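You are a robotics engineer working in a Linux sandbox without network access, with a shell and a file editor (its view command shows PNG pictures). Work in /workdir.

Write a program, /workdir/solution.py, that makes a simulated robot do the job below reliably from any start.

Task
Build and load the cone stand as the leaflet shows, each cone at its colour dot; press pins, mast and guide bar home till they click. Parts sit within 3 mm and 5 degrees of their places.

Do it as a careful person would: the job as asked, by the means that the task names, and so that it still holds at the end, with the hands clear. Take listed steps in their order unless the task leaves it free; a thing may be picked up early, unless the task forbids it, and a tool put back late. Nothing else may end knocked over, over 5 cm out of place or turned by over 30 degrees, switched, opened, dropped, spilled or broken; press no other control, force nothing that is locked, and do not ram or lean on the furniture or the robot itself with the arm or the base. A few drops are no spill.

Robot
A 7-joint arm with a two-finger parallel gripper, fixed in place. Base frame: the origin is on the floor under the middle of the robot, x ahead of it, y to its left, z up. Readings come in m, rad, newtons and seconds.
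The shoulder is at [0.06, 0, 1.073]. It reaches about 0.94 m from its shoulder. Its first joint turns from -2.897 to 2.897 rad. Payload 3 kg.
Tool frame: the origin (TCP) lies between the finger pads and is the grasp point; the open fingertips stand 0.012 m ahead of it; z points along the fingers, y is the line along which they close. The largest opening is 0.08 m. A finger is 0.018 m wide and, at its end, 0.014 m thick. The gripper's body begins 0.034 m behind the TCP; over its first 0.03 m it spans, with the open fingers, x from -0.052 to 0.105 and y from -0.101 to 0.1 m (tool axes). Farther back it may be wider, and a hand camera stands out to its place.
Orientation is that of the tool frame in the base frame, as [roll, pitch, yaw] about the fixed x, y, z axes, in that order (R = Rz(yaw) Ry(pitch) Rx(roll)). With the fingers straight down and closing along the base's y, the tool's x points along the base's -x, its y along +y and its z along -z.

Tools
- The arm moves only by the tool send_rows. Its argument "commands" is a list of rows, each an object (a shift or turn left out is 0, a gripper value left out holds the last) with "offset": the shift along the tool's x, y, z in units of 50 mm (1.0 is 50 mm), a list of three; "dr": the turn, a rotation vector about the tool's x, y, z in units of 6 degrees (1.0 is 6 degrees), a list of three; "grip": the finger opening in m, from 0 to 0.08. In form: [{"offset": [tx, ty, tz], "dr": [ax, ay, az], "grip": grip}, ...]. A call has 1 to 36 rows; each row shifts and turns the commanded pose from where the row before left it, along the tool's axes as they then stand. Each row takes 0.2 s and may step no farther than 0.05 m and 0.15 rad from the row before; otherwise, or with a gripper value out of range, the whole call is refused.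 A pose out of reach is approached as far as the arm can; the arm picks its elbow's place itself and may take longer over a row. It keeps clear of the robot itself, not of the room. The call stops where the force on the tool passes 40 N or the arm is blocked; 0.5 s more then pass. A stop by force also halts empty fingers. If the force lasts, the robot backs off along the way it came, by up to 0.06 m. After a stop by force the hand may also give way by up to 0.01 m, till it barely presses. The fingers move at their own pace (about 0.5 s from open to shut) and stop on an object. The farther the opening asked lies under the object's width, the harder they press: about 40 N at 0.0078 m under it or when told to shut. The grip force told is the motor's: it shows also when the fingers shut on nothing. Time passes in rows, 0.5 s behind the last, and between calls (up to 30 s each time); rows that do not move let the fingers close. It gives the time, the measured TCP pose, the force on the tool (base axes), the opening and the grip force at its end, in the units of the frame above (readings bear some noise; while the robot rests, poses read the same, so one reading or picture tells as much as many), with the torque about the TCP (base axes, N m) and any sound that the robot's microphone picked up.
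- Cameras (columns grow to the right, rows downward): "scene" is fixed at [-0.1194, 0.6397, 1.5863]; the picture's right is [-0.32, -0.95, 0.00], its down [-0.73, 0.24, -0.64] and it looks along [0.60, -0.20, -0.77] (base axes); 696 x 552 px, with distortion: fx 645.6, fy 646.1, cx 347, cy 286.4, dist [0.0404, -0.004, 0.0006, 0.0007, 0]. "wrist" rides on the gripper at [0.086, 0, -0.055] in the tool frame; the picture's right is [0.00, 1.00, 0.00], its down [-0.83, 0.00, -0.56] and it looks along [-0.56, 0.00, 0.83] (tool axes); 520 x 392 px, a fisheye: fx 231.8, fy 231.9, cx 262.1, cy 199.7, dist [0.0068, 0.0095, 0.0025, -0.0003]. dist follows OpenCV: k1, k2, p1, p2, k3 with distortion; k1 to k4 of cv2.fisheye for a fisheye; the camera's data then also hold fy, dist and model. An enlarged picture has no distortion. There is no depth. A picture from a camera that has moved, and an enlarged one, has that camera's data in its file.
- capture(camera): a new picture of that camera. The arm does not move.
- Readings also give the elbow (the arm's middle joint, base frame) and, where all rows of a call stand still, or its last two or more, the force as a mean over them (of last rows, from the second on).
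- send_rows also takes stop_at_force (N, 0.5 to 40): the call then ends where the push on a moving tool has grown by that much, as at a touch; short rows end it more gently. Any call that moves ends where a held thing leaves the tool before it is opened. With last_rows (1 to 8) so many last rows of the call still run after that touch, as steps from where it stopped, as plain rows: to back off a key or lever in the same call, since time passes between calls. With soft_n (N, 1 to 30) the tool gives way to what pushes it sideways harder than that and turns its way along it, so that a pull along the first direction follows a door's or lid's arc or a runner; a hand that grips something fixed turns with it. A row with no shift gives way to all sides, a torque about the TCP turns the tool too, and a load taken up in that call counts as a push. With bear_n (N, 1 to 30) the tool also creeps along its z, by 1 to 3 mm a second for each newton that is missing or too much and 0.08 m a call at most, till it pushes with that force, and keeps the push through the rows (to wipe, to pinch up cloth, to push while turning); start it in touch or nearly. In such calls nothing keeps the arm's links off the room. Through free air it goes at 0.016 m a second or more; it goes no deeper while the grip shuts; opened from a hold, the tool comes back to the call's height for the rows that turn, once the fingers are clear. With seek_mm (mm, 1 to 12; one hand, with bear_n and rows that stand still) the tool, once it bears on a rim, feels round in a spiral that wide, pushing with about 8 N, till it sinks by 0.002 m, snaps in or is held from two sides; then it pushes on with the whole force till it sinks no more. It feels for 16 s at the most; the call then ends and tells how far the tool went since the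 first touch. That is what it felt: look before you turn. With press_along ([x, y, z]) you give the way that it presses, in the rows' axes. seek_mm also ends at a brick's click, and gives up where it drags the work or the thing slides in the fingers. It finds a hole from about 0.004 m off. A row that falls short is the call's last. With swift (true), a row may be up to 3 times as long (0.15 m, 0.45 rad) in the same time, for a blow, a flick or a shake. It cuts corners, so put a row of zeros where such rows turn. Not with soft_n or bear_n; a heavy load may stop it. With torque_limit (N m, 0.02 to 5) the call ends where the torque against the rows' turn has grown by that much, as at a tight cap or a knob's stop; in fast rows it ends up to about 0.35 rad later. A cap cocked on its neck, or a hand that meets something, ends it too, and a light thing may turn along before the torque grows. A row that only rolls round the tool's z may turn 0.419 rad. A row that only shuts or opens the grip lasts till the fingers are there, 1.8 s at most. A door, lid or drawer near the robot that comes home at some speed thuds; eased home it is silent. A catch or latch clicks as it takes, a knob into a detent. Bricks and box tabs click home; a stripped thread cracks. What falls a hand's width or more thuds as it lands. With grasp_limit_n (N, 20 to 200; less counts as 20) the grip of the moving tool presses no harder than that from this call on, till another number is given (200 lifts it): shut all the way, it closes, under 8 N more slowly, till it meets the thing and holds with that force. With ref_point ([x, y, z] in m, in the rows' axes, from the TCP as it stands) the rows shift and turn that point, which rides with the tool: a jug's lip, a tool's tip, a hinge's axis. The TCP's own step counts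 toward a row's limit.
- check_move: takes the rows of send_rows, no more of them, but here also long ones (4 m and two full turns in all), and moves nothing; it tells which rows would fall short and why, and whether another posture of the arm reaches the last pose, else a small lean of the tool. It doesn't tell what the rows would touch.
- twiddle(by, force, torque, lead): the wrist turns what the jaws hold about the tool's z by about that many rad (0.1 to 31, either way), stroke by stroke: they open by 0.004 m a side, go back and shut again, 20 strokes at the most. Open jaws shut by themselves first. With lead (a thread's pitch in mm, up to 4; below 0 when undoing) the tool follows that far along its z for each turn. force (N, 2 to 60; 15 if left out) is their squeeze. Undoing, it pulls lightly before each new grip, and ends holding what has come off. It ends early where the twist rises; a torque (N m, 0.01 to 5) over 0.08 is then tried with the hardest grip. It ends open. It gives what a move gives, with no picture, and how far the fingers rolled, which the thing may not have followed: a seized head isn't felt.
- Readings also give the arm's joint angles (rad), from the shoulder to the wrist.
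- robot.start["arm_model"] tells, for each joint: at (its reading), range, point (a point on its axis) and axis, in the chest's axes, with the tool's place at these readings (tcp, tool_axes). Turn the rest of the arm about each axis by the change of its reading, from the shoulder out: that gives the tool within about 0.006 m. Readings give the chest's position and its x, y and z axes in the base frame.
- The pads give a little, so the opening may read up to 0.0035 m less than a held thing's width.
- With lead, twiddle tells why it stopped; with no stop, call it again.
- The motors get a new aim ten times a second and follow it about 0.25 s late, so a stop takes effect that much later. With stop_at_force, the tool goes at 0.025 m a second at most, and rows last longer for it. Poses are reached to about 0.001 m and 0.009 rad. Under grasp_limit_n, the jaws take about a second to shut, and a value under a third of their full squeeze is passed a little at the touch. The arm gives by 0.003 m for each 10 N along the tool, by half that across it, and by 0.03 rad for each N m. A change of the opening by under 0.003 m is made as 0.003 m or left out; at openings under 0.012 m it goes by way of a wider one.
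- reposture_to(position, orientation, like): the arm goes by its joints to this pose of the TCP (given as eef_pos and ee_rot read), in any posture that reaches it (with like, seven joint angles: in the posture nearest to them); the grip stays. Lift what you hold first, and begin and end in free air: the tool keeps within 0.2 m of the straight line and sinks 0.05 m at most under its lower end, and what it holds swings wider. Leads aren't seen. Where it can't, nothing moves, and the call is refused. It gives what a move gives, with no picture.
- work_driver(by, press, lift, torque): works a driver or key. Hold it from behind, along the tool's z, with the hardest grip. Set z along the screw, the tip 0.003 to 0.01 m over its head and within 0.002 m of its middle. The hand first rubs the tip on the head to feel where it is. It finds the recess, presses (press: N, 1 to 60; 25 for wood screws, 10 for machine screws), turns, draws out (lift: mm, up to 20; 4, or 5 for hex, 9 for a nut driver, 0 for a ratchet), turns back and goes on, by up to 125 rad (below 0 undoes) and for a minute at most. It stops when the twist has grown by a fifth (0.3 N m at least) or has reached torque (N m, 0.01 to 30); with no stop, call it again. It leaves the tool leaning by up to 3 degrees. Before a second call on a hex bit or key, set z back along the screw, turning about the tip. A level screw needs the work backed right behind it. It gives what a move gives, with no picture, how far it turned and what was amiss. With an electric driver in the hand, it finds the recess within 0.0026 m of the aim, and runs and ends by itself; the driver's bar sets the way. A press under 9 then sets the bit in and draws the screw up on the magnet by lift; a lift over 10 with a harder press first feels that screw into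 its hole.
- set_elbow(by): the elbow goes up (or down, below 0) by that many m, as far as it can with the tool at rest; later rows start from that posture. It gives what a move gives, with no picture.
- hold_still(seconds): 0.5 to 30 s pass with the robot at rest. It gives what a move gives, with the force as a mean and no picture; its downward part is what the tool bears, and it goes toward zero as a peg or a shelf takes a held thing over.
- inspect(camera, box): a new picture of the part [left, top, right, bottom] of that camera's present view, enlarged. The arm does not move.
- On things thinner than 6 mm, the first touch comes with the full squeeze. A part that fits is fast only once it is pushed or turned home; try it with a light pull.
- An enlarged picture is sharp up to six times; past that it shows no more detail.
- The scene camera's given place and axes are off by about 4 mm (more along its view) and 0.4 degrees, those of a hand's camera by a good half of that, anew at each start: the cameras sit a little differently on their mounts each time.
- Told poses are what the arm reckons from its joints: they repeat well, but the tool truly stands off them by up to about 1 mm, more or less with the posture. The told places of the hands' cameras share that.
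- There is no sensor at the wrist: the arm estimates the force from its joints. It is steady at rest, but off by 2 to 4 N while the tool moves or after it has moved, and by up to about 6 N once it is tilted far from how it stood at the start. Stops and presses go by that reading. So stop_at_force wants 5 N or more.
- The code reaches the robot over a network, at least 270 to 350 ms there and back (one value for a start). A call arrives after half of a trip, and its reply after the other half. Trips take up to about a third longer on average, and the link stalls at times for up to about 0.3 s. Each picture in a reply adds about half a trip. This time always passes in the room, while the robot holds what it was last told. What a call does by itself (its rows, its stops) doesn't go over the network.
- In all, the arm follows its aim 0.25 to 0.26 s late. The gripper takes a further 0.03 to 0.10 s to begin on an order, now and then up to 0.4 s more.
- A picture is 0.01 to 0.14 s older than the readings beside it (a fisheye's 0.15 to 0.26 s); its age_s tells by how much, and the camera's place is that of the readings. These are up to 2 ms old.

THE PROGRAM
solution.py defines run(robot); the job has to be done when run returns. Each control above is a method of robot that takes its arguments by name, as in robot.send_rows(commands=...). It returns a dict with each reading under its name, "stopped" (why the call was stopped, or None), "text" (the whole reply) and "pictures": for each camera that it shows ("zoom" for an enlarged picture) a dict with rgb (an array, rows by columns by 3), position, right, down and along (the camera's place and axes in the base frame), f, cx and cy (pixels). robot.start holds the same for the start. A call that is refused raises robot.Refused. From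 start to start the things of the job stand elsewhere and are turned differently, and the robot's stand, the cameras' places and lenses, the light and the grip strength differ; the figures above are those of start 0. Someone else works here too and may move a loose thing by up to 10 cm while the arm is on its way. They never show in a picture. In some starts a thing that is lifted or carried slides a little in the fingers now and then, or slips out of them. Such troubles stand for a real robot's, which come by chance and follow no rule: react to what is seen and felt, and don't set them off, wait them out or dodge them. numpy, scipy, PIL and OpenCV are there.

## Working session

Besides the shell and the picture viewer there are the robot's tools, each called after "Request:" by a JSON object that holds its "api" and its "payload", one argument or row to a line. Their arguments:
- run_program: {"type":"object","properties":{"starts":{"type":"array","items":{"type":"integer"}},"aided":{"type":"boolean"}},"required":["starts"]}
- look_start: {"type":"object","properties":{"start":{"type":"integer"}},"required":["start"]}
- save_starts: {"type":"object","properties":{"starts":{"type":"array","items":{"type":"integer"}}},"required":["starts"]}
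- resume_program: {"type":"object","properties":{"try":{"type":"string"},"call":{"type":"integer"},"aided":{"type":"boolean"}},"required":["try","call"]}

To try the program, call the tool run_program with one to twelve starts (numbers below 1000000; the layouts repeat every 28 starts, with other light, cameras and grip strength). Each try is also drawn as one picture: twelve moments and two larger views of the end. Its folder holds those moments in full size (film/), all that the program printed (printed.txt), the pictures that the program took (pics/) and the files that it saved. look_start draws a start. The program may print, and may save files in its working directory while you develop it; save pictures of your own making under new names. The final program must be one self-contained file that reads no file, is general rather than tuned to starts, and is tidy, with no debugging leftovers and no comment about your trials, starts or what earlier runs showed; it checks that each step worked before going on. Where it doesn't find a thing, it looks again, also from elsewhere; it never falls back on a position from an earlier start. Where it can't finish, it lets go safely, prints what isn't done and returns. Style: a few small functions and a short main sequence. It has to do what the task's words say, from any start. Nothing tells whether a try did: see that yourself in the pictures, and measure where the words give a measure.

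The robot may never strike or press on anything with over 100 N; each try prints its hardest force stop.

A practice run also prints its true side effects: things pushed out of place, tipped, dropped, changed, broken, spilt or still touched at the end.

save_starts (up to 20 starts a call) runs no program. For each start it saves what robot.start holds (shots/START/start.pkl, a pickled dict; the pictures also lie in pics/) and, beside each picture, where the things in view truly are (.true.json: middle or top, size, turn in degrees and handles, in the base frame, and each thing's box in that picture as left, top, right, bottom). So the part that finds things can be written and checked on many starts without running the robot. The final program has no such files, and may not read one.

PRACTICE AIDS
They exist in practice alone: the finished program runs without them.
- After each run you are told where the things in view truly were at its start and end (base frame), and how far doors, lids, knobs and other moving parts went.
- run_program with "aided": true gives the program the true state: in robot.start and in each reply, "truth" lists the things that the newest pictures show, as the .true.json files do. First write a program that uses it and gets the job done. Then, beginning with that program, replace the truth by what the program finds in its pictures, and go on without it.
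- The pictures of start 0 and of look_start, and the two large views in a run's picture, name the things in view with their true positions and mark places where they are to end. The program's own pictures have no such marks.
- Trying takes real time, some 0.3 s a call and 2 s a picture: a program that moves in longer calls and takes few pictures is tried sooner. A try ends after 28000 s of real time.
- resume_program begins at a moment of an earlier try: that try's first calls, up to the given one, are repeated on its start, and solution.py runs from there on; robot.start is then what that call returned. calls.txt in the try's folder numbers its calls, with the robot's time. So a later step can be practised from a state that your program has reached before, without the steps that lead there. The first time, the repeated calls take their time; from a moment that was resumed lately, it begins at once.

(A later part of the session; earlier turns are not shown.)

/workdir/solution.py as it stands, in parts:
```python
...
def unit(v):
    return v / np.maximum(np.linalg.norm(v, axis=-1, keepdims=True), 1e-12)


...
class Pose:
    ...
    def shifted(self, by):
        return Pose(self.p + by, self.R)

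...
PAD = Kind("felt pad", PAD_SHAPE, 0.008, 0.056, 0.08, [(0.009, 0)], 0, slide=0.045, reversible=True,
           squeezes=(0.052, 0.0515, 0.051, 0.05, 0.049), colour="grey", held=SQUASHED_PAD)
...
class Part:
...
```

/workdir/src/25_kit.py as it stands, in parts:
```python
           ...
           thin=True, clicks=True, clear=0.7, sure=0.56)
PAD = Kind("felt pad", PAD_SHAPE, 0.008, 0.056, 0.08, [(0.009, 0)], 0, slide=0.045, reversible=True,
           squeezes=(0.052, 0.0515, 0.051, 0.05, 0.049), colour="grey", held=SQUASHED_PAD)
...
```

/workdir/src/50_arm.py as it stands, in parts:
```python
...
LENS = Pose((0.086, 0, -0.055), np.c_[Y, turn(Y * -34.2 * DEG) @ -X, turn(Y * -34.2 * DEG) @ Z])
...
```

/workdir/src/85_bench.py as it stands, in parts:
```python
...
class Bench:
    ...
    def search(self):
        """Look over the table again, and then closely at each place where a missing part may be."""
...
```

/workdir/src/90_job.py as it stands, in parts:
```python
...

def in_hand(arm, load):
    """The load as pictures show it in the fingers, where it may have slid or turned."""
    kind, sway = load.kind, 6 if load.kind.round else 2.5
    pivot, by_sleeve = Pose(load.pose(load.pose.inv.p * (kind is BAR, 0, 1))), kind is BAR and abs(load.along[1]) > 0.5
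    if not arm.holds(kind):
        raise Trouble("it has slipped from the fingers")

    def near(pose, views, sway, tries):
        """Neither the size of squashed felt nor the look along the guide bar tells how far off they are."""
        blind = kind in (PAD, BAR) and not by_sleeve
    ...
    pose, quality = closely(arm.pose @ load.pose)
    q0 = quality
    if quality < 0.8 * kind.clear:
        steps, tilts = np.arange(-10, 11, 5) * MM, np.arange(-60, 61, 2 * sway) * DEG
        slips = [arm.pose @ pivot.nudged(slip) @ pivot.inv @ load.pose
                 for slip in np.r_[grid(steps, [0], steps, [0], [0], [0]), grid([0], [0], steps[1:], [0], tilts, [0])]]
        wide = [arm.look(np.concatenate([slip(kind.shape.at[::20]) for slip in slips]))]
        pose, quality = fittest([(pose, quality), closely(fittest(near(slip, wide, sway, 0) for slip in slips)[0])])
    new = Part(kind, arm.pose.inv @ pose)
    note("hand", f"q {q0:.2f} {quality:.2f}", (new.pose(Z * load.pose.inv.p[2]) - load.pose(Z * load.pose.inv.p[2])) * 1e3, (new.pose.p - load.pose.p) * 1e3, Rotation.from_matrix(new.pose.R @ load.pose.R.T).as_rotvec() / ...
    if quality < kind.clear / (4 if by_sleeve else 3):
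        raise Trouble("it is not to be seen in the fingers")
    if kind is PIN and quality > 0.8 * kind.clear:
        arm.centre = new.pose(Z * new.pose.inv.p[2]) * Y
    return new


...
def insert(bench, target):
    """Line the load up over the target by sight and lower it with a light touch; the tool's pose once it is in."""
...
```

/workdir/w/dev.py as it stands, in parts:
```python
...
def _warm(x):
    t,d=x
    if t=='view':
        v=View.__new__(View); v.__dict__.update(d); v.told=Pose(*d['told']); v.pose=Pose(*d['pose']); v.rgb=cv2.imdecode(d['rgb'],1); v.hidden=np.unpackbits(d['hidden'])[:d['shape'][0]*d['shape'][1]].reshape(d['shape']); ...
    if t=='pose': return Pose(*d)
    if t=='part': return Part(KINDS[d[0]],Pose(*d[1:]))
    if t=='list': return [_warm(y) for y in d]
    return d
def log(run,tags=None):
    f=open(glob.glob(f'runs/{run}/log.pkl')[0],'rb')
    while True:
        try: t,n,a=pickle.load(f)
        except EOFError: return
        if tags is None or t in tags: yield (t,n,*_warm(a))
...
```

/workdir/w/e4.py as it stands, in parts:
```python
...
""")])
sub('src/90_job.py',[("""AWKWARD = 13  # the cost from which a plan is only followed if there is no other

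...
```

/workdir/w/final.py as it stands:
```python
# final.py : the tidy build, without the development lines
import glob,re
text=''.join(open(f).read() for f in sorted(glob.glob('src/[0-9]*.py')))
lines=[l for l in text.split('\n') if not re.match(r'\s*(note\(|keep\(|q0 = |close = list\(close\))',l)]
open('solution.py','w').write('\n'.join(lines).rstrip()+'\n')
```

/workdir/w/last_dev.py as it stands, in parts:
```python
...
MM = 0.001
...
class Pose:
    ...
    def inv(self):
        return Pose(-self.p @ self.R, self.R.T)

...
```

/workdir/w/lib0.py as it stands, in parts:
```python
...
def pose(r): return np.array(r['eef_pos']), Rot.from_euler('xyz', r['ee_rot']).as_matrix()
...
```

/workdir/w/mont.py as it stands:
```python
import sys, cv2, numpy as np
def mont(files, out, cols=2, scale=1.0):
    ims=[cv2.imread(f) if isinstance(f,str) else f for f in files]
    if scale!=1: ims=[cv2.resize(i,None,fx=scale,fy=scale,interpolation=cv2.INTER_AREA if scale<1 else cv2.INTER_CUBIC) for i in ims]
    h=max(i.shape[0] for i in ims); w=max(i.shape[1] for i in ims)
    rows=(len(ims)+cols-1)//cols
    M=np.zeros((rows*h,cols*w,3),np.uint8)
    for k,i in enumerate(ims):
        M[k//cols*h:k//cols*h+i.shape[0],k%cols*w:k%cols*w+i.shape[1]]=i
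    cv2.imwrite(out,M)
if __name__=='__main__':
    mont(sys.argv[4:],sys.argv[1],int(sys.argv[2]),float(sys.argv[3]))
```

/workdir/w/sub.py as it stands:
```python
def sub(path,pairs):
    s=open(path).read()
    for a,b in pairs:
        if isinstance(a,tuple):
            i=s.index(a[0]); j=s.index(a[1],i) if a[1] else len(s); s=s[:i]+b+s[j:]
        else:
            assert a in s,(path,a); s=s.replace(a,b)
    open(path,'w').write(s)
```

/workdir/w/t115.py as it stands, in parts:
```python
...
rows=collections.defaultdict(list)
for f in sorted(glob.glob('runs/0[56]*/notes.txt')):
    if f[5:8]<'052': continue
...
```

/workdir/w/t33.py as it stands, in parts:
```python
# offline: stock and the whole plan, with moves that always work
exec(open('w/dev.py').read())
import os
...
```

```bash
cd /workdir && cat > w/t116.py <<'E'
exec(open('w/dev.py').read())
import os
out=[]
for d in sorted(glob.glob('runs/0[56]*/log.pkl')):
    run=d.split('/')[1]
    if run[:3]<'052': continue
    T=[];H=[]
    f=open(d,'rb')
    while True:
        try: t,n,a=pickle.load(f)
        except EOFError: break
        if t=='truth': T.append((n,a[1][0][1]))
        if t=='hand' and a[1][1][1][0]=='felt pad': H.append((n,a))
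    if not T: continue
    notes=open(d.replace('log.pkl','notes.txt')).read()
    import re
    for i,(n,a) in enumerate(H):
        m=re.search(r'\[%d\] hand q ([\d.]+) ([\d.]+) \[([^\]]*)\]'%n,notes)
        if not m: continue
        views,load,_=_warm(a)
        tool=views[0].told@LENS.inv
        dd=np.array(m[3].split(),float)*MM
        th=[x for k,s in T if k==n for x in eval(s) if 'pad' in x['name']]
        if not th: continue
        c=min((np.array(x['centre']) for x in th),key=lambda c:np.linalg.norm(c-load.middle))
        true=tool.inv.R@(c-load.middle)
        l=tool.inv@load.pose
        grip=l(Z*l.inv.p[2]); ray=grip+dd-LENS.p; across=np.cross(Y,l.axis)
        new=dd-ray*(dd@across)/(ray@across)
        out.append(np.r_[true,dd,new]*1e3)
        if abs(dd[0])>1*MM or np.abs(true).max()>1.5*MM: print(run,n,m[1],m[2],'true',true*1e3,'old',dd*1e3,'new',new*1e3)
out=np.array(out); print(len(out))
for k in (3,6): e=out[:,k:k+3]-out[:,:3]; print(e.mean(0),e.std(0),np.abs(e).max(0))
E
python3 w/t116.py
```

```text
052_start197 139 0.47 0.54 true [0.565  1.1272 0.4137] old [-1.7  0.   0.5] new [-0.094   0.0081 -0.5163]
052_start197 158 0.43 0.43 true [ 1.7605 -0.8543  0.9891] old [0.1 0.1 0.7] new [0.1223 0.1001 0.6856]
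055_start206 154 0.40 0.40 true [-0.3242 -0.6117  0.4632] old [ 1.8 -0.  -1. ] new [0.0247 0.003  0.1375]
055_start207 138 0.62 0.62 true [-0.7259  0.4023  1.5199] old [-0.  -0.1  0.2] new [ 0.0005 -0.1     0.1997]
055_start209 109 0.54 0.54 true [0.7448 1.5325 2.6071] old [-0.5  0.1  0.5] new [-0.      0.0986  0.18  ]
055_start209 122 0.52 0.52 true [0.9713 1.2289 3.1555] old [ 1.   0.  -0.5] new [0.0001 0.0017 0.1432]
055_start209 137 0.44 0.46 true [2.3371 0.0913 2.6856] old [1.1 0.1 0.1] new [-0.0039  0.1032  0.8155]
055_start209 150 0.49 0.49 true [1.3581 1.4714 2.1162] old [ 0.6  0.  -0.6] new [-0.0348  0.0011 -0.1962]
055_start224 137 0.46 0.58 true [ 0.5798 -2.0632  0.6035] old [-1.1 -0.1  0.9] new [-0.0002 -0.1082  0.1901]
055_start224 151 0.54 0.54 true [ 1.9494 -1.618   0.8841] old [ 0.2 -0.1  0.6] new [ 0.0019 -0.0985  0.7278]
055_start224 165 0.56 0.56 true [ 1.7285 -0.5061  0.7535] old [ 0.5 -0.  -0.4] new [-0.0132  0.0044 -0.0743]
055_start224 181 0.43 0.46 true [ 1.848  -1.4452 -0.0014] old [-1.  -0.1  0.4] new [-0.0373 -0.1071 -0.2106]
055_start226 101 0.53 0.53 true [ 1.2202 -0.7827  0.0775] old [ 1.6  0.2 -0.9] new [0.0007 0.2157 0.1284]
055_start226 117 0.69 0.69 true [ 0.2593 -0.2983  9.0641] old [ 0.3 -0.   8.1] new [0.0294 0.002  8.3003]
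055_start226 150 0.55 0.55 true [ 0.4164 -1.5304  2.0047] old [-0.   0.   1.4] new [ 0.0027 -0.      1.3982]
055_start229 153 0.63 0.63 true [-0.1249  1.5045  0.385 ] old [-0.2  0.   0.2] new [-0.0001  0.0008  0.0712]
055_start229 170 0.46 0.65 true [-1.5397  1.9548  0.5837] old [-1.9  0.1  0.8] new [-0.0001  0.1053 -0.4178]
055_start229 187 0.57 0.57 true [-0.185   1.2096  1.7436] old [0.4 0.1 0.5] new [0.1175 0.0992 0.6847]
055_start229 201 0.52 0.52 true [0.1406 1.7264 1.0154] old [-0.   0.1  0.4] new [0.0645 0.1002 0.3585]
055_start230 105 0.57 0.57 true [0.7143 1.9141 0.1975] old [ 0.7 -0.1 -0.3] new [-0.     -0.1065  0.1483]
055_start230 119 0.59 0.59 true [0.5582 1.7123 1.1383] old [0.  0.  0.5] new [0.0009 0.     0.4994]
055_start230 143 0.56 0.56 true [-0.2707  2.4447  0.9365] old [ 0.2  0.  -0.2] new [-0.0001 -0.0016 -0.0723]
055_start230 157 0.55 0.55 true [1.2574 1.0385 1.5208] old [1.  0.2 0. ] new [-0.      0.1942  0.6449]
056_start225 282 0.62 0.62 true [1.4278 0.1651 2.238 ] old [-0.1 -0.1  0.4] new [-0.0018 -0.1003  0.3372]
056_start225 311 0.60 0.60 true [1.6679 1.1639 1.5591] old [ 1.1 -0.1  0.1] new [ 0.132  -0.0969  0.725 ]
056_start225 324 0.58 0.58 true [ 1.5975 -1.2781  1.2836] old [ 0.  -0.1  0.1] new [ 0.0157 -0.1     0.09  ]
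056_start227 153 0.59 0.59 true [-0.7668 -0.6234  1.5284] old [-0.1 -0.1  0.5] new [ 0.0708 -0.1014  0.3904]
056_start228 120 0.49 0.49 true [-1.5456  0.4188  2.032 ] old [0.2 0.1 0.3] new [0.0006 0.1003 0.4281]
056_start231 207 0.57 0.57 true [1.8335 0.4324 0.8132] old [-0.2  0.1  0.9] new [-0.0005  0.0997  0.7709]
056_start232 149 0.58 0.58 true [-1.6085  0.0124 -0.1244] old [-0.4 -0.   0.9] new [0.0011 0.0035 0.6419]
056_start232 165 0.47 0.56 true [-1.3833 -0.4454 -0.7089] old [-2.   0.1  1.2] new [-0.0001  0.115  -0.083 ]
056_start233 113 0.60 0.60 true [ 0.2389 -0.7695  1.5224] old [ 0.7 -0.   0. ] new [-0.0004  0.0036  0.4517]
056_start233 145 0.59 0.59 true [-1.657  -0.3145  0.9032] old [-0.6  0.   0.3] new [-0.0005 -0.003  -0.0845]
056_start234 117 0.51 0.51 true [-1.6685  0.5464  0.4058] old [-0.7 -0.   0.3] new [ 0.0004  0.001  -0.1452]
056_start235 112 0.57 0.57 true [0.765  0.557  1.1793] old [ 1.5 -0.1 -1.6] new [-0.0015 -0.0986 -0.6491]
056_start236 581 0.63 0.63 true [ 1.28   -2.1299  2.1497] old [ 0.1 -0.1  1.4] new [ 0.0003 -0.0996  1.4655]
056_start236 596 0.59 0.59 true [ 0.5849 -1.5384  1.7257] old [-0.2 -0.1  1. ] new [ 0.0014 -0.1008  0.8686]
056_start236 628 0.54 0.54 true [ 1.9241 -2.0951  1.3173] old [ 0.1 -0.   0.8] new [ 0.1373 -0.0002  0.7759]
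056_start237 99 0.59 0.59 true [-1.579  -0.0858  0.113 ] old [-0.1 -0.   0.5] new [0.0015 0.0005 0.435 ]
056_start237 113 0.57 0.57 true [-1.5219 -0.9164  0.0862] old [-0.3 -0.   1.1] new [0.0048 0.0016 0.9022]
056_start237 128 0.56 0.56 true [-0.8429  1.5582 -0.3143] old [-0.1  0.   0.7] new [0.0069 0.0005 0.6313]
056_start237 144 0.60 0.60 true [1.3779 2.0775 3.3572] old [ 1.8 -0.1  3.2] new [ 0.7068 -0.107   3.9553]
056_start252 99 0.57 0.57 true [-0.9631 -1.6836 -0.4998] old [ 0.4 -0.  -0.2] new [0.0002 0.0027 0.0553]
056_start252 126 0.55 0.55 true [ 1.096  -2.2399 -0.9817] old [-0.2 -0.   0.7] new [ 0.0969 -0.002   0.5088]
056_start253 145 0.53 0.53 true [ 0.9778 -1.8247  0.7009] old [-0.1  0.1  0.5] new [0.0016 0.0998 0.4347]
056_start253 160 0.51 0.51 true [-0.5401 -2.2662  0.5494] old [-0.4  0.2  0.2] new [-0.0003  0.1986 -0.0565]
056_start253 181 0.55 0.55 true [ 1.1034 -2.1038 -0.1142] old [-0.4  0.   0.8] new [ 0.1581 -0.0006  0.4403]
056_start253 199 0.53 0.53 true [ 0.6082 -2.4723  0.7361] old [ 0.4 -0.   1. ] new [0.2034 0.0002 1.1285]
057_start254 124 0.45 0.55 true [-0.6097  0.7857 -0.5519] old [-2.4  0.   0.1] new [-0.0016  0.013  -1.4044]
057_start254 155 0.47 0.56 true [ 1.2642 -0.1966  0.3136] old [-1.1 -0.1  1.4] new [ 0.0028 -0.0928  0.6923]
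057_start257 154 0.48 0.48 true [ 0.2959 -0.9433  2.0658] old [-1.3  0.1  1.7] new [0.0004 0.0909 0.8547]
057_start258 102 0.54 0.54 true [-0.2444 -1.1798  2.93  ] old [-0.1 -0.   0.3] new [ 0.0009 -0.0015  0.235 ]
057_start258 119 0.54 0.54 true [ 0.3175 -1.6989  2.6253] old [-0.  -0.   0.3] new [-0.0004  0.      0.3003]
057_start258 240 0.55 0.55 true [ 0.1766 -1.9532  2.554 ] old [-0.3 -0.3  0.6] new [-0.0009 -0.3032  0.4084]
057_start258 253 0.58 0.58 true [-0.3461 -1.3168  3.0381] old [0.6 0.  0.2] new [0.0057 0.0086 0.5819]
057_start259 363 0.67 0.67 true [-0.3931 -1.8774  1.0968] old [ 0.2 -0.  -0.1] new [0.     0.0006 0.0272]
057_start259 379 0.67 0.67 true [-0.5557 -1.2525  1.9829] old [ 0.2 -0.  -0.1] new [0.     0.0006 0.0279]
057_start259 393 0.66 0.66 true [ 0.1383 -1.2517  1.6687] old [ 0.3 -0.   0.4] new [-0.0005  0.0008  0.5935]
057_start259 460 0.49 0.49 true [-0.5863 -1.562   2.2795] old [ 0.6  0.1 -0.1] new [0.0445 0.1022 0.2578]
057_start261 145 0.58 0.58 true [ 0.1524 -2.4644  1.3946] old [-0.4  0.1  0.5] new [-0.0004  0.0964  0.243 ]
057_start261 160 0.51 0.51 true [-0.3304 -1.9956  1.4153] old [ 0.7  0.1 -0.8] new [-0.0002  0.1064 -0.352 ]
057_start261 175 0.60 0.60 true [-0.2659 -2.2196  1.2231] old [ 1.2 -0.  -0.9] new [ 0.0006  0.0096 -0.1328]
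057_start261 192 0.59 0.59 true [ 0.0477 -1.66    1.9954] old [0.2 0.  0.2] new [0.0517 0.0012 0.2952]
057_start262 119 0.60 0.60 true [-0.283   1.4491  1.6474] old [-0.4  0.1  0.9] new [-0.0018  0.1019  0.6427]
057_start262 134 0.57 0.57 true [1.4598 1.0174 8.8988] old [1.5 0.  8.6] new [1.5004 0.     8.5997]
057_start262 196 0.66 0.66 true [0.9584 0.0755 3.8924] old [0.3 0.  2.5] new [-0.0198 -0.0019  2.7151]
057_start263 114 0.60 0.60 true [-0.8922  0.7007  2.4229] old [ 0.3 -0.  -0.1] new [0.0002 0.0028 0.0911]
057_start263 132 0.62 0.62 true [-0.8255 -0.1959  2.3197] old [ 1.1 -0.1 -0.5] new [ 0.0008 -0.0909  0.2102]
057_start263 148 0.63 0.63 true [-1.3809 -0.0343  2.75  ] old [-0.3  0.   0.8] new [ 0.0027 -0.0028  0.605 ]
057_start265 235 0.51 0.51 true [ 1.521  -0.4664  0.3789] old [-0.1 -0.  -0.2] new [ 0.0002  0.0001 -0.2637]
057_start265 267 0.58 0.58 true [ 0.2069 -0.7961  1.6371] old [ 0.1 -0.   0.1] new [ 0.0005 -0.0001  0.1641]
057_start265 285 0.46 0.47 true [0.1485 1.5025 1.119 ] old [0.1 0.  0.2] new [ 0.0434 -0.      0.2363]
059_start280 114 0.42 0.60 true [ 0.2787 -0.5284  0.7944] old [-2.3  0.   1.9] new [ 0.0003 -0.0018  0.4212]
059_start280 133 0.55 0.55 true [ 1.5737 -0.506  -0.2992] old [-0.   0.1 -0.1] new [ 0.0005  0.1    -0.1003]
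059_start280 168 0.62 0.62 true [-0.2104 -1.9102  0.0545] old [ 0.5 -0.1  0.1] new [ 0.1241 -0.1001  0.342 ]
059_start281 148 0.55 0.55 true [ 1.169  -1.0943  1.9605] old [ 0.4 -0.   0.9] new [0.1838 0.0011 1.0414]
059_start282 160 0.62 0.62 true [-0.962   0.3944  1.9775] old [ 0.8 -0.  -0.3] new [0.0003 0.0077 0.2169]
059_start282 175 0.44 0.59 true [-0.7483  0.476   1.4836] old [ 1.9 -0.1 -1.2] new [ 0.     -0.084   0.0061]
059_start283 453 0.60 0.60 true [ 1.5111 -1.9502 -1.0032] old [ 0.1 -0.  -0. ] new [0.0103 0.0007 0.0573]
059_start283 514 0.53 0.53 true [-0.1673 -1.1017 -0.8679] old [ 2.9 -0.1 -2.6] new [ 1.3604 -0.0895 -1.6206]
059_start284 114 0.61 0.61 true [1.8968 0.4764 0.3727] old [ 0.6  0.  -0.1] new [-0.0011  0.0008  0.2851]
059_start284 130 0.54 0.54 true [1.4647 0.4535 1.6768] old [ 0.7 -0.1  0.1] new [-0.0002 -0.0999  0.5498]
059_start285 107 0.48 0.48 true [ 1.9439 -0.0791  2.0788] old [0.4 0.  0.1] new [-0.0002  0.0005  0.3584]
059_start285 123 0.59 0.59 true [ 1.7242 -0.1195  2.741 ] old [ 0.3 -0.   0.7] new [0.002  0.0003 0.8929]
059_start285 140 0.58 0.58 true [ 1.0812 -0.8184  2.9534] old [-0.2  0.   1. ] new [ 0.1377 -0.0004  0.7804]
059_start285 154 0.48 0.48 true [ 1.9501 -0.2387  2.4267] old [0.1 0.  0.7] new [ 0.12  -0.     0.687]
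059_start286 112 0.61 0.61 true [-0.6025  1.5407 -0.1145] old [-0.1 -0.1  0.3] new [-0.0002 -0.0995  0.2359]
059_start286 127 0.35 0.58 true [ 0.9215  1.6492 -0.3505] old [ 1.4  0.  -0.5] new [ 0.0001 -0.0055  0.4033]
063_start42 178 0.50 0.50 true [-0.2136 -2.7284  6.4912] old [ 0.3 -0.1  5.5] new [ 0.0165 -0.0986  5.7011]
063_start42 195 0.61 0.61 true [-1.2634 -2.0583  1.6514] old [-0.3 -0.   1. ] new [ 0.0022 -0.0019  0.804 ]
063_start42 209 0.50 0.50 true [-1.4794 -1.8105  0.9319] old [ 0.1  0.  -0.1] new [-0.0001  0.0006 -0.0364]
063_start42 225 0.55 0.55 true [-1.0123 -1.9234  1.5866] old [-0.7  0.   0.8] new [ 0.0565 -0.0046  0.3153]
063_start46 106 0.56 0.56 true [1.0928 0.5531 2.4217] old [-0.6  0.1  1. ] new [0.0008 0.0977 0.6125]
063_start46 124 0.42 0.57 true [0.7012 0.9612 1.7334] old [ 1.3  0.  -1.2] new [-0.0016  0.0035 -0.376 ]
063_start46 140 0.59 0.59 true [0.7892 0.0943 2.2663] old [-0.6  0.   0.7] new [ 0.0497 -0.0017  0.2812]
063_start46 156 0.45 0.47 true [1.6779 0.3105 1.2525] old [ 1.   0.1 -0.7] new [-0.0099  0.1039 -0.0548]
063_start47 164 0.56 0.56 true [1.3849 0.7471 1.4626] old [ 1.6 -0.  -1.1] new [ 0.0002  0.0015 -0.08  ]
063_start47 178 0.63 0.63 true [1.3176 1.2601 1.9499] old [-0.3 -0.   0.7] new [ 0.0008 -0.0003  0.5062]
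063_start47 210 0.57 0.57 true [ 2.0266 -1.1335  1.6899] old [ 0.8 -0.  -0.3] new [0.0339 0.0007 0.1891]
063_start52 104 0.60 0.60 true [0.9887 1.689  0.6593] old [ 1.9  0.  -1.2] new [-0.     -0.009   0.0251]
063_start52 119 0.53 0.53 true [0.7281 1.5218 1.4287] old [0.1 0.1 0.5] new [-0.0036  0.0996  0.567 ]
063_start52 140 0.61 0.61 true [0.7394 1.6522 3.5411] old [1.  0.  1.4] new [ 0.3131 -0.0032  1.8557]
063_start52 153 0.61 0.61 true [1.3204 1.8022 1.2263] old [-0.   0.   0.9] new [0.1473 0.0007 0.8043]
063_start55 100 0.55 0.55 true [-0.7517  2.1241  1.3594] old [0.1 0.1 0.5] new [0.0023 0.0997 0.5632]
063_start55 116 0.52 0.52 true [-0.2224  1.7601 -0.2324] old [-0.2 -0.1  0.3] new [ 0.0007 -0.099   0.1712]
063_start55 132 0.58 0.58 true [-0.6396  1.6454  1.1029] old [-0.1 -0.   1. ] new [0.0001 0.0004 0.935 ]
063_start55 148 0.59 0.59 true [0.4825 1.7232 1.036 ] old [ 0.4 -0.1 -0.3] new [-0.0001 -0.102  -0.0429]
063_start77 96 0.65 0.65 true [-1.2124  2.0106  1.7699] old [-0.3 -0.   0.9] new [0.0013 0.0019 0.7055]
063_start77 109 0.55 0.55 true [0.5318 2.498  3.8362] old [1.1 0.1 1.3] new [0.0148 0.0942 2.0178]
063_start77 122 0.58 0.58 true [-0.1568  1.6763  2.0684] old [ 1.2  0.1 -0.4] new [0.0596 0.0939 0.3362]
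063_start77 137 0.48 0.56 true [0.0446 1.9416 1.0471] old [-1.7 -0.1  1.1] new [ 0.0015 -0.0872  0.0084]
064_start108 162 0.65 0.65 true [-0.9313  0.0885  1.9101] old [ 0.3 -0.1 -0.1] new [-0.0001 -0.0986  0.0917]
064_start108 175 0.63 0.63 true [-1.5573 -0.0876  2.3968] old [ 1.6 -0.1 -0.4] new [-0.0032 -0.0925  0.6352]
064_start108 189 0.49 0.49 true [-1.0442  0.4347  2.2576] old [ 0.5 -0.2  0.2] new [ 0.0808 -0.1986  0.4689]
064_start108 257 0.53 0.53 true [-1.5854  0.2146  2.2873] old [-0.1  0.1 -0. ] new [-0.01    0.0994 -0.0574]
064_start43 102 0.49 0.49 true [ 1.0442 -0.2271  3.    ] old [0.4 0.1 1.2] new [-0.0057  0.0999  1.4676]
064_start43 139 0.59 0.59 true [ 2.2716 -0.3378  6.4966] old [0.8 0.1 5.4] new [0.9179 0.1    5.3163]
064_start45 288 0.62 0.62 true [-0.3176 -2.4193  2.0381] old [-0.7 -0.1  1.2] new [ 0.0019 -0.106   0.7403]
064_start45 303 0.54 0.54 true [ 0.2249 -2.3374  1.2095] old [-0.1 -0.1  0.1] new [ 0.0001 -0.1008  0.0359]
064_start45 320 0.47 0.56 true [ 0.1206 -1.7372  0.9997] old [ 2.  -0.1 -1.9] new [-0.0003 -0.0828 -0.6451]
064_start48 184 0.68 0.68 true [0.3758 1.8439 1.1697] old [-0.4 -0.   0.8] new [-0.0013  0.      0.543 ]
064_start48 262 0.62 0.62 true [0.7733 0.6969 2.3366] old [ 0.8 -0.   0.6] new [-0.003  -0.      1.1276]
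064_start51 200 0.46 0.58 true [ 0.4245 -1.4803  1.0632] old [ 2.   0.  -1.3] new [-0.      0.0138 -0.0302]
064_start51 215 0.45 0.49 true [-0.2263 -1.6353  1.2311] old [ 2.1 -0.1 -1.3] new [-0.0003 -0.0878  0.049 ]
064_start51 277 0.61 0.61 true [-0.3709 -2.0864  0.7141] old [-0.1  0.  -0.4] new [-0.076  -0.0002 -0.4153]
064_start51 346 0.59 0.59 true [-0.0036 -2.1836  1.5878] old [ 0.5  0.1 -0.1] new [0.0342 0.1036 0.1914]
064_start54 101 0.65 0.65 true [ 1.3149 -1.8733  2.3764] old [ 0.1 -0.   0.7] new [0.0029 0.0005 0.7631]
064_start54 117 0.59 0.59 true [ 0.5812 -2.1041  2.7507] old [-0.1 -0.   0.4] new [ 0.0015 -0.0006  0.3349]
064_start54 135 0.60 0.60 true [ 0.2537 -1.4273  1.6308] old [ 0.9 -0.  -0.5] new [0.0001 0.0052 0.0826]
064_start54 158 0.51 0.51 true [ 1.0172 -2.0025  1.2753] old [ 0.6  0.2 -1. ] new [-0.0988  0.2056 -0.5579]
064_start70 166 0.51 0.51 true [0.4003 1.5249 0.4525] old [-0.4 -0.   0.2] new [-0.0001  0.0003 -0.0559]
226
[-0.0144  0.1313 -0.8612] [1.1587 1.1929 0.9877] [3.1573 2.6284 3.6555]
[-0.139   0.1321 -0.7808] [0.9776 1.1932 0.8105] [2.341  2.6298 3.0124]
```

```bash
cd /workdir && python3 - <<'E'
import sys; sys.path.insert(0,'w')
from sub import sub
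sub('src/90_job.py',[('''    new = Part(kind, arm.pose.inv @ pose)
''','''    new = Part(kind, arm.pose.inv @ pose)
    if kind is PAD:
        new.pose = slid_down(load.pose, new.pose)
'''),
('''def in_hand(arm, load):
''','''def slid_down(was, seen):
    """The size of squashed felt does not tell how far off it is: of the places in line of sight, the one under its last."""
    grip = Z * was.inv.p[2]
    ray, across = unit(seen(grip) - LENS.p), np.cross(Y, was.axis)
    return seen.shifted(ray * ((was(grip) - seen(grip)) @ across) / (ray @ across)) if abs(ray @ across) > 0.5 else seen


def in_hand(arm, load):
''')])
E
python3 w/final.py; awk 'length>124 {print FILENAME": "FNR": "length}' solution.py; awk 'length>120' solution.py | wc -l; wc -l solution.py; cat src/80_plan.py src/60_base.py
```

```text
solution.py: 832: 125
solution.py: 862: 126
solution.py: 875: 128
solution.py: 1305: 128
solution.py: 1394: 125
solution.py: 1428: 128
solution.py: 1702: 127
27
1753 solution.py
# ---------------------------------------------------------------- planning

class Relief:
    """The height of all that stands on the table."""
    CELL, CORNER, SIZE = 2 * MM, np.array([-700.5, -500.5]) * MM, np.array([700, 550])

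    def __init__(self, base, points):
        self.base, self.top, self.widened = base, np.full(self.SIZE, TABLE, "f4"), {}
        self.add(points)

    def add(self, points):
        points = self.base.inv(points)
        np.maximum.at(self.top, self.index(points), points[:, 2])

    def index(self, points):
        cells = np.clip((points[..., :2] - self.CORNER) / self.CELL, 0, self.SIZE - 1).astype(int)
        return cells[..., 0], cells[..., 1]

    def lift(self, points, margin):
        """How far the points must be raised to be over all that comes within `margin` of them."""
        if margin not in self.widened:
            disc = cv2.getStructuringElement(cv2.MORPH_ELLIPSE, (2 * round(margin / self.CELL) + 1,) * 2)
            self.widened[margin] = cv2.dilate(self.top, disc)
        points = self.base.inv(points)
        return (self.widened[margin][self.index(points)] - points[..., 2]).max(-1)


def hand(opening):
    """Points on the hand, with some room to spare ahead of its body."""
    return np.concatenate([HAND + 2 * MM * Z, *fingers(opening)])


Choice = namedtuple("Choice", "cost pose rise")
NO_CHOICE = Choice(np.inf, None, 0)


def best_pose(joints, relief, poses, body, give):
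    """Of the tool poses, raised by at most `give` where need be, the one with most room and the easiest posture."""
    choices = []
    for pose in (pose for pose in poses if pose.axis[2] < -0.45):
        points = pose(body)
        rise = max(relief.lift(points, 4 * MM) + 2 * MM, 0)
        if rise <= give:
            tight = sum(relief.lift(points, margin * MM) > rise - MM for margin in (6, 8, 10))
            choices.append(Choice(0.4 * tight + rise / (give + MM), pose.shifted(Z * rise), rise))
    if choices:
        reached, q, wrists = joints.solve([choice.pose.shifted(Z * up) for up in (0, 0.1) for choice in choices])
        effort = np.where(reached, joints.effort(q), np.inf).reshape(2, -1).max(0)
        choices = [choice._replace(cost=choice.cost + more) for choice, more, wrist in zip(choices, effort, wrists)
                   if more < np.inf and relief.lift(wrist, 10 * MM) < -10 * MM]
    return min(choices, key=lambda choice: choice.cost, default=NO_CHOICE)


def plan_release(joints, relief, load, seat, slack=0):
    """The tool pose at which to let go of the load, a part in the tool's frame, so that it ends on its seat."""
    poses = [seat.pose @ spin @ load.pose.inv for spin in load.kind.spins]
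    give = 14 * MM if seat.lying else load.kind.slide
    return best_pose(joints, relief, poses, hand(load.kind.opening), give + slack)


def squared(load):
    """A part in the tool's frame as the closing fingers leave it: midway between them and square to them."""
    axis, height = unit(load.pose.axis * (1, 0, 1)), load.pose.inv.p[2]
    squares = [Pose(load.pose(Z * height) * (1, 0, 1), np.c_[np.cross(Y, axis), Y, axis] @ turn(Z * spin * DEG))
               for spin in ([0] if load.kind.round else range(0, 360, 90))]
    return Part(load.kind, max(squares, key=lambda one: np.trace(one.R.T @ load.pose.R)) @ Pose(-Z * height))


Hold = namedtuple("Hold", "cost end tool give")
AWKWARD = 13  # the cost from which a plan is only followed if there is no other


def holds(part, seat):
    """The ways to hold a part on its way to its seat, those first in which the hand stays straightest."""
    kind, tilts, ways = part.kind, np.r_[-150:151:10, -45, 45] * DEG, []
    if seat.planted:
        tilts = tilts[tilts > -25 * DEG]  # or the camera would look along the rod
    grips = [(height, side, offset) for height, side in kind.grips for offset in ((0,) if side else kind.offsets)]
    for end, tilt, roll, (height, side, offset) in itertools.product(part.ends, tilts, kind.rolls, grips):
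        first, last = (abs(abs(tilt) - angle(one.pose.axis, Z)) for one in (end, seat))
        if max(first, last) < 63 * DEG:
            cost = (first ** 2 + last ** 2) / (35 * DEG) ** 2 + abs(roll) / 8
            cost += 2 * (height != kind.grips[0][0]) + 2 * (height < 0) + AWKWARD * abs(offset) / 0.06
            tool = Pose((offset, 0, height), turn(Z * side * DEG) @ facing(0, tilt) @ turn(X * roll * DEG))
            fingertip = 12 * MM * np.cos(first) + 9.5 * MM * np.sin(first)
            bite = 1.5 * MM if end.lying and (kind.thin or seat.lying) else 6 * MM
            ways.append(Hold(cost, end, tool, fingertip - bite))
    return sorted(ways, key=lambda hold: hold.cost)


def plan_hold(joints, relief, hold):
    poses = [hold.end.pose @ spin @ hold.tool for spin in hold.end.kind.spins]
    return best_pose(joints, relief, poses, hand(hold.end.kind.opening), hold.give)


def plan_grasp(joints, relief, part, seat):
    """The tool pose at which to take a part so that it can be set on its seat."""
    best = NO_CHOICE
    for hold in holds(part, seat):
        if hold.cost >= best.cost:
            break
        grasp = plan_hold(joints, relief, hold)
        if hold.cost + grasp.cost < best.cost:
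            load = squared(Part(part.kind, grasp.pose.inv @ hold.end.pose))
            release, body = plan_release(joints, relief, load, seat), np.r_[hand(part.kind.width), load.skin]
            cost = hold.cost + grasp.cost + release.cost
            if cost < best.cost and (cost < 3 or route(joints, relief, grasp.pose, release.pose, body, TABLE)):
                best = grasp._replace(cost=cost)
    return best


def plan_push(joints, relief, part, shift):
    """The tool pose from which shut fingers can push a lying part by a shift.  They may all but brush a wall."""
    way, skin, tips = unit(shift), part.skin, np.concatenate(fingers(0))
    tail = skin[skin @ way < (skin @ way).min() + 3 * MM]
    tail = np.r_[tail[:, :2].mean(0), max(tail[:, 2].min(), skin[:, 2].max() - 35 * MM)]
    body = np.r_[HAND, tips - 3.5 * MM * np.sign(tips) * (1, 1, 0)]
    for aside, (tilt, yaw) in itertools.product(np.array([0, 2, -2, 4, -4, 6, -6, 8, -8]) * MM,
                                                grid((0, 10, -10, 25, -25), range(0, 360, 90)) * DEG):
        R = facing(np.arctan2(way[1], way[0]) + yaw, tilt)
        front = tips[tips[:, 2] > 9 * MM - part.kind.width / 2] @ R.T
        pose = Pose(tail + np.cross(Z, way) * aside - way * ((front @ way).max() + 7 * MM) - Z * front[:, 2].min(), R)
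        swept = np.concatenate(body + dotted(0 * shift, shift + way * 7 * MM, 6 * MM)[:, None] @ R)
        choice = best_pose(joints, relief, [pose], np.r_[body, swept], 3 * MM)
        if choice.pose:
            return choice.pose
    return None


def free_spots(relief, part, lying):
    """Places on the board, the roomiest and nearest first, where a part can be put down and taken up again."""
    kind, lean, axis = part.kind, turn(Y * part.kind.topples * DEG * lying), part.pose.axis
    R = lean @ turn(Z * np.pi / 2 * (lying and kind is BAR))
    if kind is MAST and part.lying:
        R = turn(-Z * np.arctan2(axis[1], axis[0])) @ part.pose.R
    rest = Pose((0, 0, 0), swing(R[:, 2], lean[:, 2]) @ R) @ Pose(-Z * kind.length / 2)
    skin = rest(kind.shape.skin)
    floor = BOARD - skin[:, 2].min()
    places = sorted(grid(np.arange(-0.36, 0.37, 0.03), np.arange(-0.09, 0.14, 0.03), [floor]), key=np.linalg.norm)
    yaws = (0, 180, 270, 225, 315, 90) if lying else (0,) if kind.round else (0, 90, 45, 135)
    spots = [Pose(place, turn(Z * yaw * DEG)) for place, yaw in itertools.product(places, yaws)]
    for margin, tilt in ((30, 50), (12, 50), (12, 70), (12, 120), (6, 50)):
        height = kind.grips[0 if tilt < 90 else -1][0]
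        tool = Pose(rest(Z * height) + Z * 14 * MM * lying, lean @ facing(0, tilt * DEG * lying))
        body = np.r_[skin * (1, 1, 0) + Z * skin[:, 2].min(), tool(hand(kind.opening))]
        for spot in list(spots):
            on_board = (np.abs(spot(skin[::20])[:, :2]) < (0.39, 0.15)).all()
            if on_board and relief.lift(relief.base(spot(body)), margin * MM) < MM:
                spots.remove(spot)
                yield Part(kind, relief.base @ spot @ rest)


def route(joints, relief, start, goal, body, floor):
    """Stops on a way that goes straight up, across over all things and if it can over `floor`, and straight down."""
    hub = Pose(relief.base(-0.06 * Y))
    for floor, by_hub, first, last in itertools.product((floor, TABLE), (0, 1), (1, 2), (1, 2)):
        out, home = ([end, Pose(end.p, facing(yaw_of(end.R)))][:count] for end, count in ((start, first), (goal, last)))
        detour = [Pose(hub.p, turn(Z * (joints.bearing(hub) - joints.bearing(end))) @ end.R) for end in (out[-1], home[-1])]
        marks = out + detour * by_hub + home[::-1]
        level = [Pose(pose.p * (1, 1, 0), pose.R) for pose in marks]
        bodies = [pose(body) for a, b in zip(level, level[1:]) for pose in [a, *joints.line(a, b, 0.01)]]
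        height = max(*(relief.lift(points, 14 * MM) + 12 * MM for points in bodies),
                     hub.p[2] + floor - min(points[:, 2].min() for points in bodies))
        stops = [*(pose.shifted(Z * max(height - pose.p[2], 0)) for pose in marks), goal]
        if joints.allow([pose for a, b in zip(stops, stops[1:]) for pose in joints.line(a, b)]):
            return stops
    return []


# ---------------------------------------------------------------- finding the base

MARKS = np.r_[HOLES, DOTS]
BASE_HEIGHT = 0.77  # roughly; the spacing of the marks tells it exactly


def spots(view, size):
    """Pixels of the round spots, about `size` pixels wide, that stand out from a plain ground."""
    ground = cv2.medianBlur(view.rgb, 2 * int(1.5 * size) + 1)
    depth = 1 - (view.blurred(0.7) / (ground + 1.0)).min(-1)
    labels, found = ndimage.label(depth > 0.22)[0], [np.zeros((0, 2))]
    for number, box in enumerate(ndimage.find_objects(labels), 1):
        spot = labels[box] == number
        if 0.1 < spot.sum() / size ** 2 < 3 and spot.mean() > 0.55:
            weight = np.clip(depth[box] / np.percentile(depth[box][spot], 40) - 0.2, 0, 0.6)
            y, x = ndimage.center_of_mass(weight * ndimage.binary_dilation(spot))
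            found.append([(x + box[1].start, y + box[0].start)])
    return np.concatenate(found)


def find_marks(view, height):
    """The base's rough pose from one picture and the pixels of its marks (nan where not seen), or None."""
    middle = view.on_level(np.array([view.rgb.shape[1::-1]]) / 2, height)
    pixels = spots(view, min(9 * MM * view.f[0] / view.pose.inv(middle)[0, 2], 40))
    places = view.on_level(pixels, height)
    colours = sample(view.blurred(0.7), pixels[None])[0].max(1) if len(pixels) else []
    best, most = None, 6
    for a, b in itertools.permutations(places, 2):
        scale = np.linalg.norm(b - a) / np.linalg.norm(HOLES[3] - HOLES[0])
        if abs(scale - 1) < 0.08:
            base = Pose((a + b) / 2, np.c_[unit(b - a), np.cross(Z, unit(b - a)), Z])
            local = base.inv(places) / scale
            base.p = view.pose.p + (base.p - view.pose.p) / scale
            misses, index = cKDTree(local).query(MARKS)
            seen, on_base = misses < 4 * MM, (np.abs(local[:, :2]) < (0.145, 0.038)).all(1).sum()
            worth = 1.5 * seen.sum() - 0.5 * on_base
            if worth >= most and colours[index[:4]].mean() < colours[index[4:]].mean():
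                best, most = (base, np.where(seen[:, None], pixels[index], np.nan)), worth
    return best


def base_guesses(arm):
    """Rough poses of the base: from the scene camera, then from both cameras as the arm swings over the table."""
    start, views = arm.pose, [View(arm.robot.start["pictures"]["scene"])]
    for bearing in (20, 50, 80, -10, -40, None):
        yield from (found[0] for found in (find_marks(view, BASE_HEIGHT) for view in views) if found)
        if bearing is not None:
            arm.go(Pose((0, 0, 0), turn(Z * bearing * DEG)) @ Pose(start.p + 0.05 * X, facing(0)))
            views = [View(arm.robot.capture(camera="scene")["pictures"]["scene"]),
                     arm.look(arm.pose(grid((-0.2, 0.05), (-0.2, 0.2), [0.25])))]


def measure_base(guess, sightings):
    """The base's pose and how the camera sits on its mount, from the marks seen from several sides."""
    def base_at(x):
        return guess.nudged(np.r_[x[6:9], 0, 0, x[9]])

    def misses(x):
        marks, errors = base_at(x)(MARKS), []
        for view, pixels in sightings:
            view.pose = view.told.nudged(x[:6])
            errors.append((view.pixels(marks) - pixels) / view.f * view.pose.inv(marks)[:, 2:])
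        return np.r_[np.nan_to_num(np.ravel(errors)) / MM, x[:6] / 0.02]

    x = least_squares(misses, np.zeros(10), loss="soft_l1", f_scale=0.3, x_scale=MM).x
    return base_at(x), x[:6], np.percentile(np.abs(misses(x)), 90) * MM
```

```bash
cd /workdir && for f in src/[0-9]*; do awk -v f=$f 'length>120 && $0 !~ /^ *(note|keep)\(/ {print f":"FNR": "$0}' $f; done
```

```text
src/40_fit.py:91:         start = frame.nudged(random.normal(size=6) * spread * 0.7 * (number > 0)) @ frame.inv @ (guess, best[0])[number % 2]
src/40_fit.py:117:     """The best of some fits of one part.  A long thin one fits as well when slid out of the pictures, so that counts."""
src/70_survey.py:83:         return np.mean([sample(change, view.pixels(part.skin[None, ::5])) for change, view in zip(self.changes, self.views)])
src/70_survey.py:113:         """Where thin parts of a kind seem to lie, best first, going by the streaks that are new and not yet accounted for."""
src/70_survey.py:126:         seen = np.median([sample(tint, view.pixels(self.base(DOTS))[None])[0] for view, tint in zip(self.views, self.tints)], 0)
src/70_survey.py:133:         covered = (1 - self.votes(self.likeness("table")).max(0)[..., 0]) * ((np.abs(x) > 0.395) | (y > 0.175)) * (y > 0)
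src/70_survey.py:155:     return part.moved((random.normal(size=3) * 3 + part.along * random.normal() * slide) * MM, random.normal(size=3) * sway)
src/70_survey.py:215:     """Whether two finds may be one thing.  Pads can lie on each other; a stretch of a long thin part can pass for a pin."""
src/80_plan.py:158:         detour = [Pose(hub.p, turn(Z * (joints.bearing(hub) - joints.bearing(end))) @ end.R) for end in (out[-1], home[-1])]
src/85_bench.py:18:         self.load = self.refuge = None  # what the fingers hold, in the tool's frame, and a pose at which they can let go
src/85_bench.py:53:         """Loads are carried low; the empty hand stays over the height of any loose part.  Felt can seem lost and not be."""
src/85_bench.py:164:         """Any straight edge can pass for a thin part: the bar has to fit well, a fallen rod to be new and rest on something."""
src/90_job.py:7:     """Shut the fingers on a part; the tool's pose.  Felt would pinch its peg, so it is held lightly and lifted at once."""
src/90_job.py:58:         bench.bumps.append(arm.measured(np.concatenate([finger[finger[:, 2] > 9 * MM] for finger in fingers(arm.opening)])))
src/90_job.py:69:     """The size of squashed felt does not tell how far off it is: of the places in line of sight, the one under its last."""
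src/90_job.py:87:         pose, quality = fit(kind.held or kind.shape, pose, views, frame, (0.1 if blind else 1.5, 0.5, 3), turns, tries=tries)
src/90_job.py:124:         bench.travel(release.pose.shifted(seat.pose.axis * height * seat.upright + Z * (20 * MM - release.rise * bool(height))))
src/90_job.py:147:     """Try for a hole at spots along the camera's line of sight.  Feeling round would only bend a long or slanting hold."""
src/90_job.py:193:     """Ease the grip so that the part can settle, open and lift clear.  From the guide bar the fingers draw back first."""
src/90_job.py:291:     """Move a part to a free spot from which it can go on easily, standing if that can be done, or else into the open."""
src/90_job.py:299:             plans = [(plan_grasp(bench.arm.joints, relief, part, spot), spot) for spot in itertools.islice(spots, count)]
src/90_job.py:333:         ways = [bench.base.R @ turn(Z * bearing * DEG) @ X for bearing in range(0, 360, 45) if part.kind in (PAD, HOLDER)]
src/90_job.py:337:         clear = number not in barred and relief.lift(np.concatenate(dotted(inner, inner + way * distance, 3 * MM)), 0) < 0
src/90_job.py:374:         elif set_aside(bench, other, [pose(hand(part.kind.opening)) for pose in poses + bench.arm.joints.line(*poses[:2])]):
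src/90_job.py:382:     return any(set_aside(bench, part) for part in parts if part not in stuck) or any(dig_out(bench, part) for part in stuck)
src/90_job.py:406:              for target in [min((one for one in targets if one.kind is part.kind), key=lambda one: not same_place(part, one))]]
src/90_job.py:417:     """Take one step; True if a job is done.  The cones and the mast would shut the guide bar in, so it is freed first."""
```

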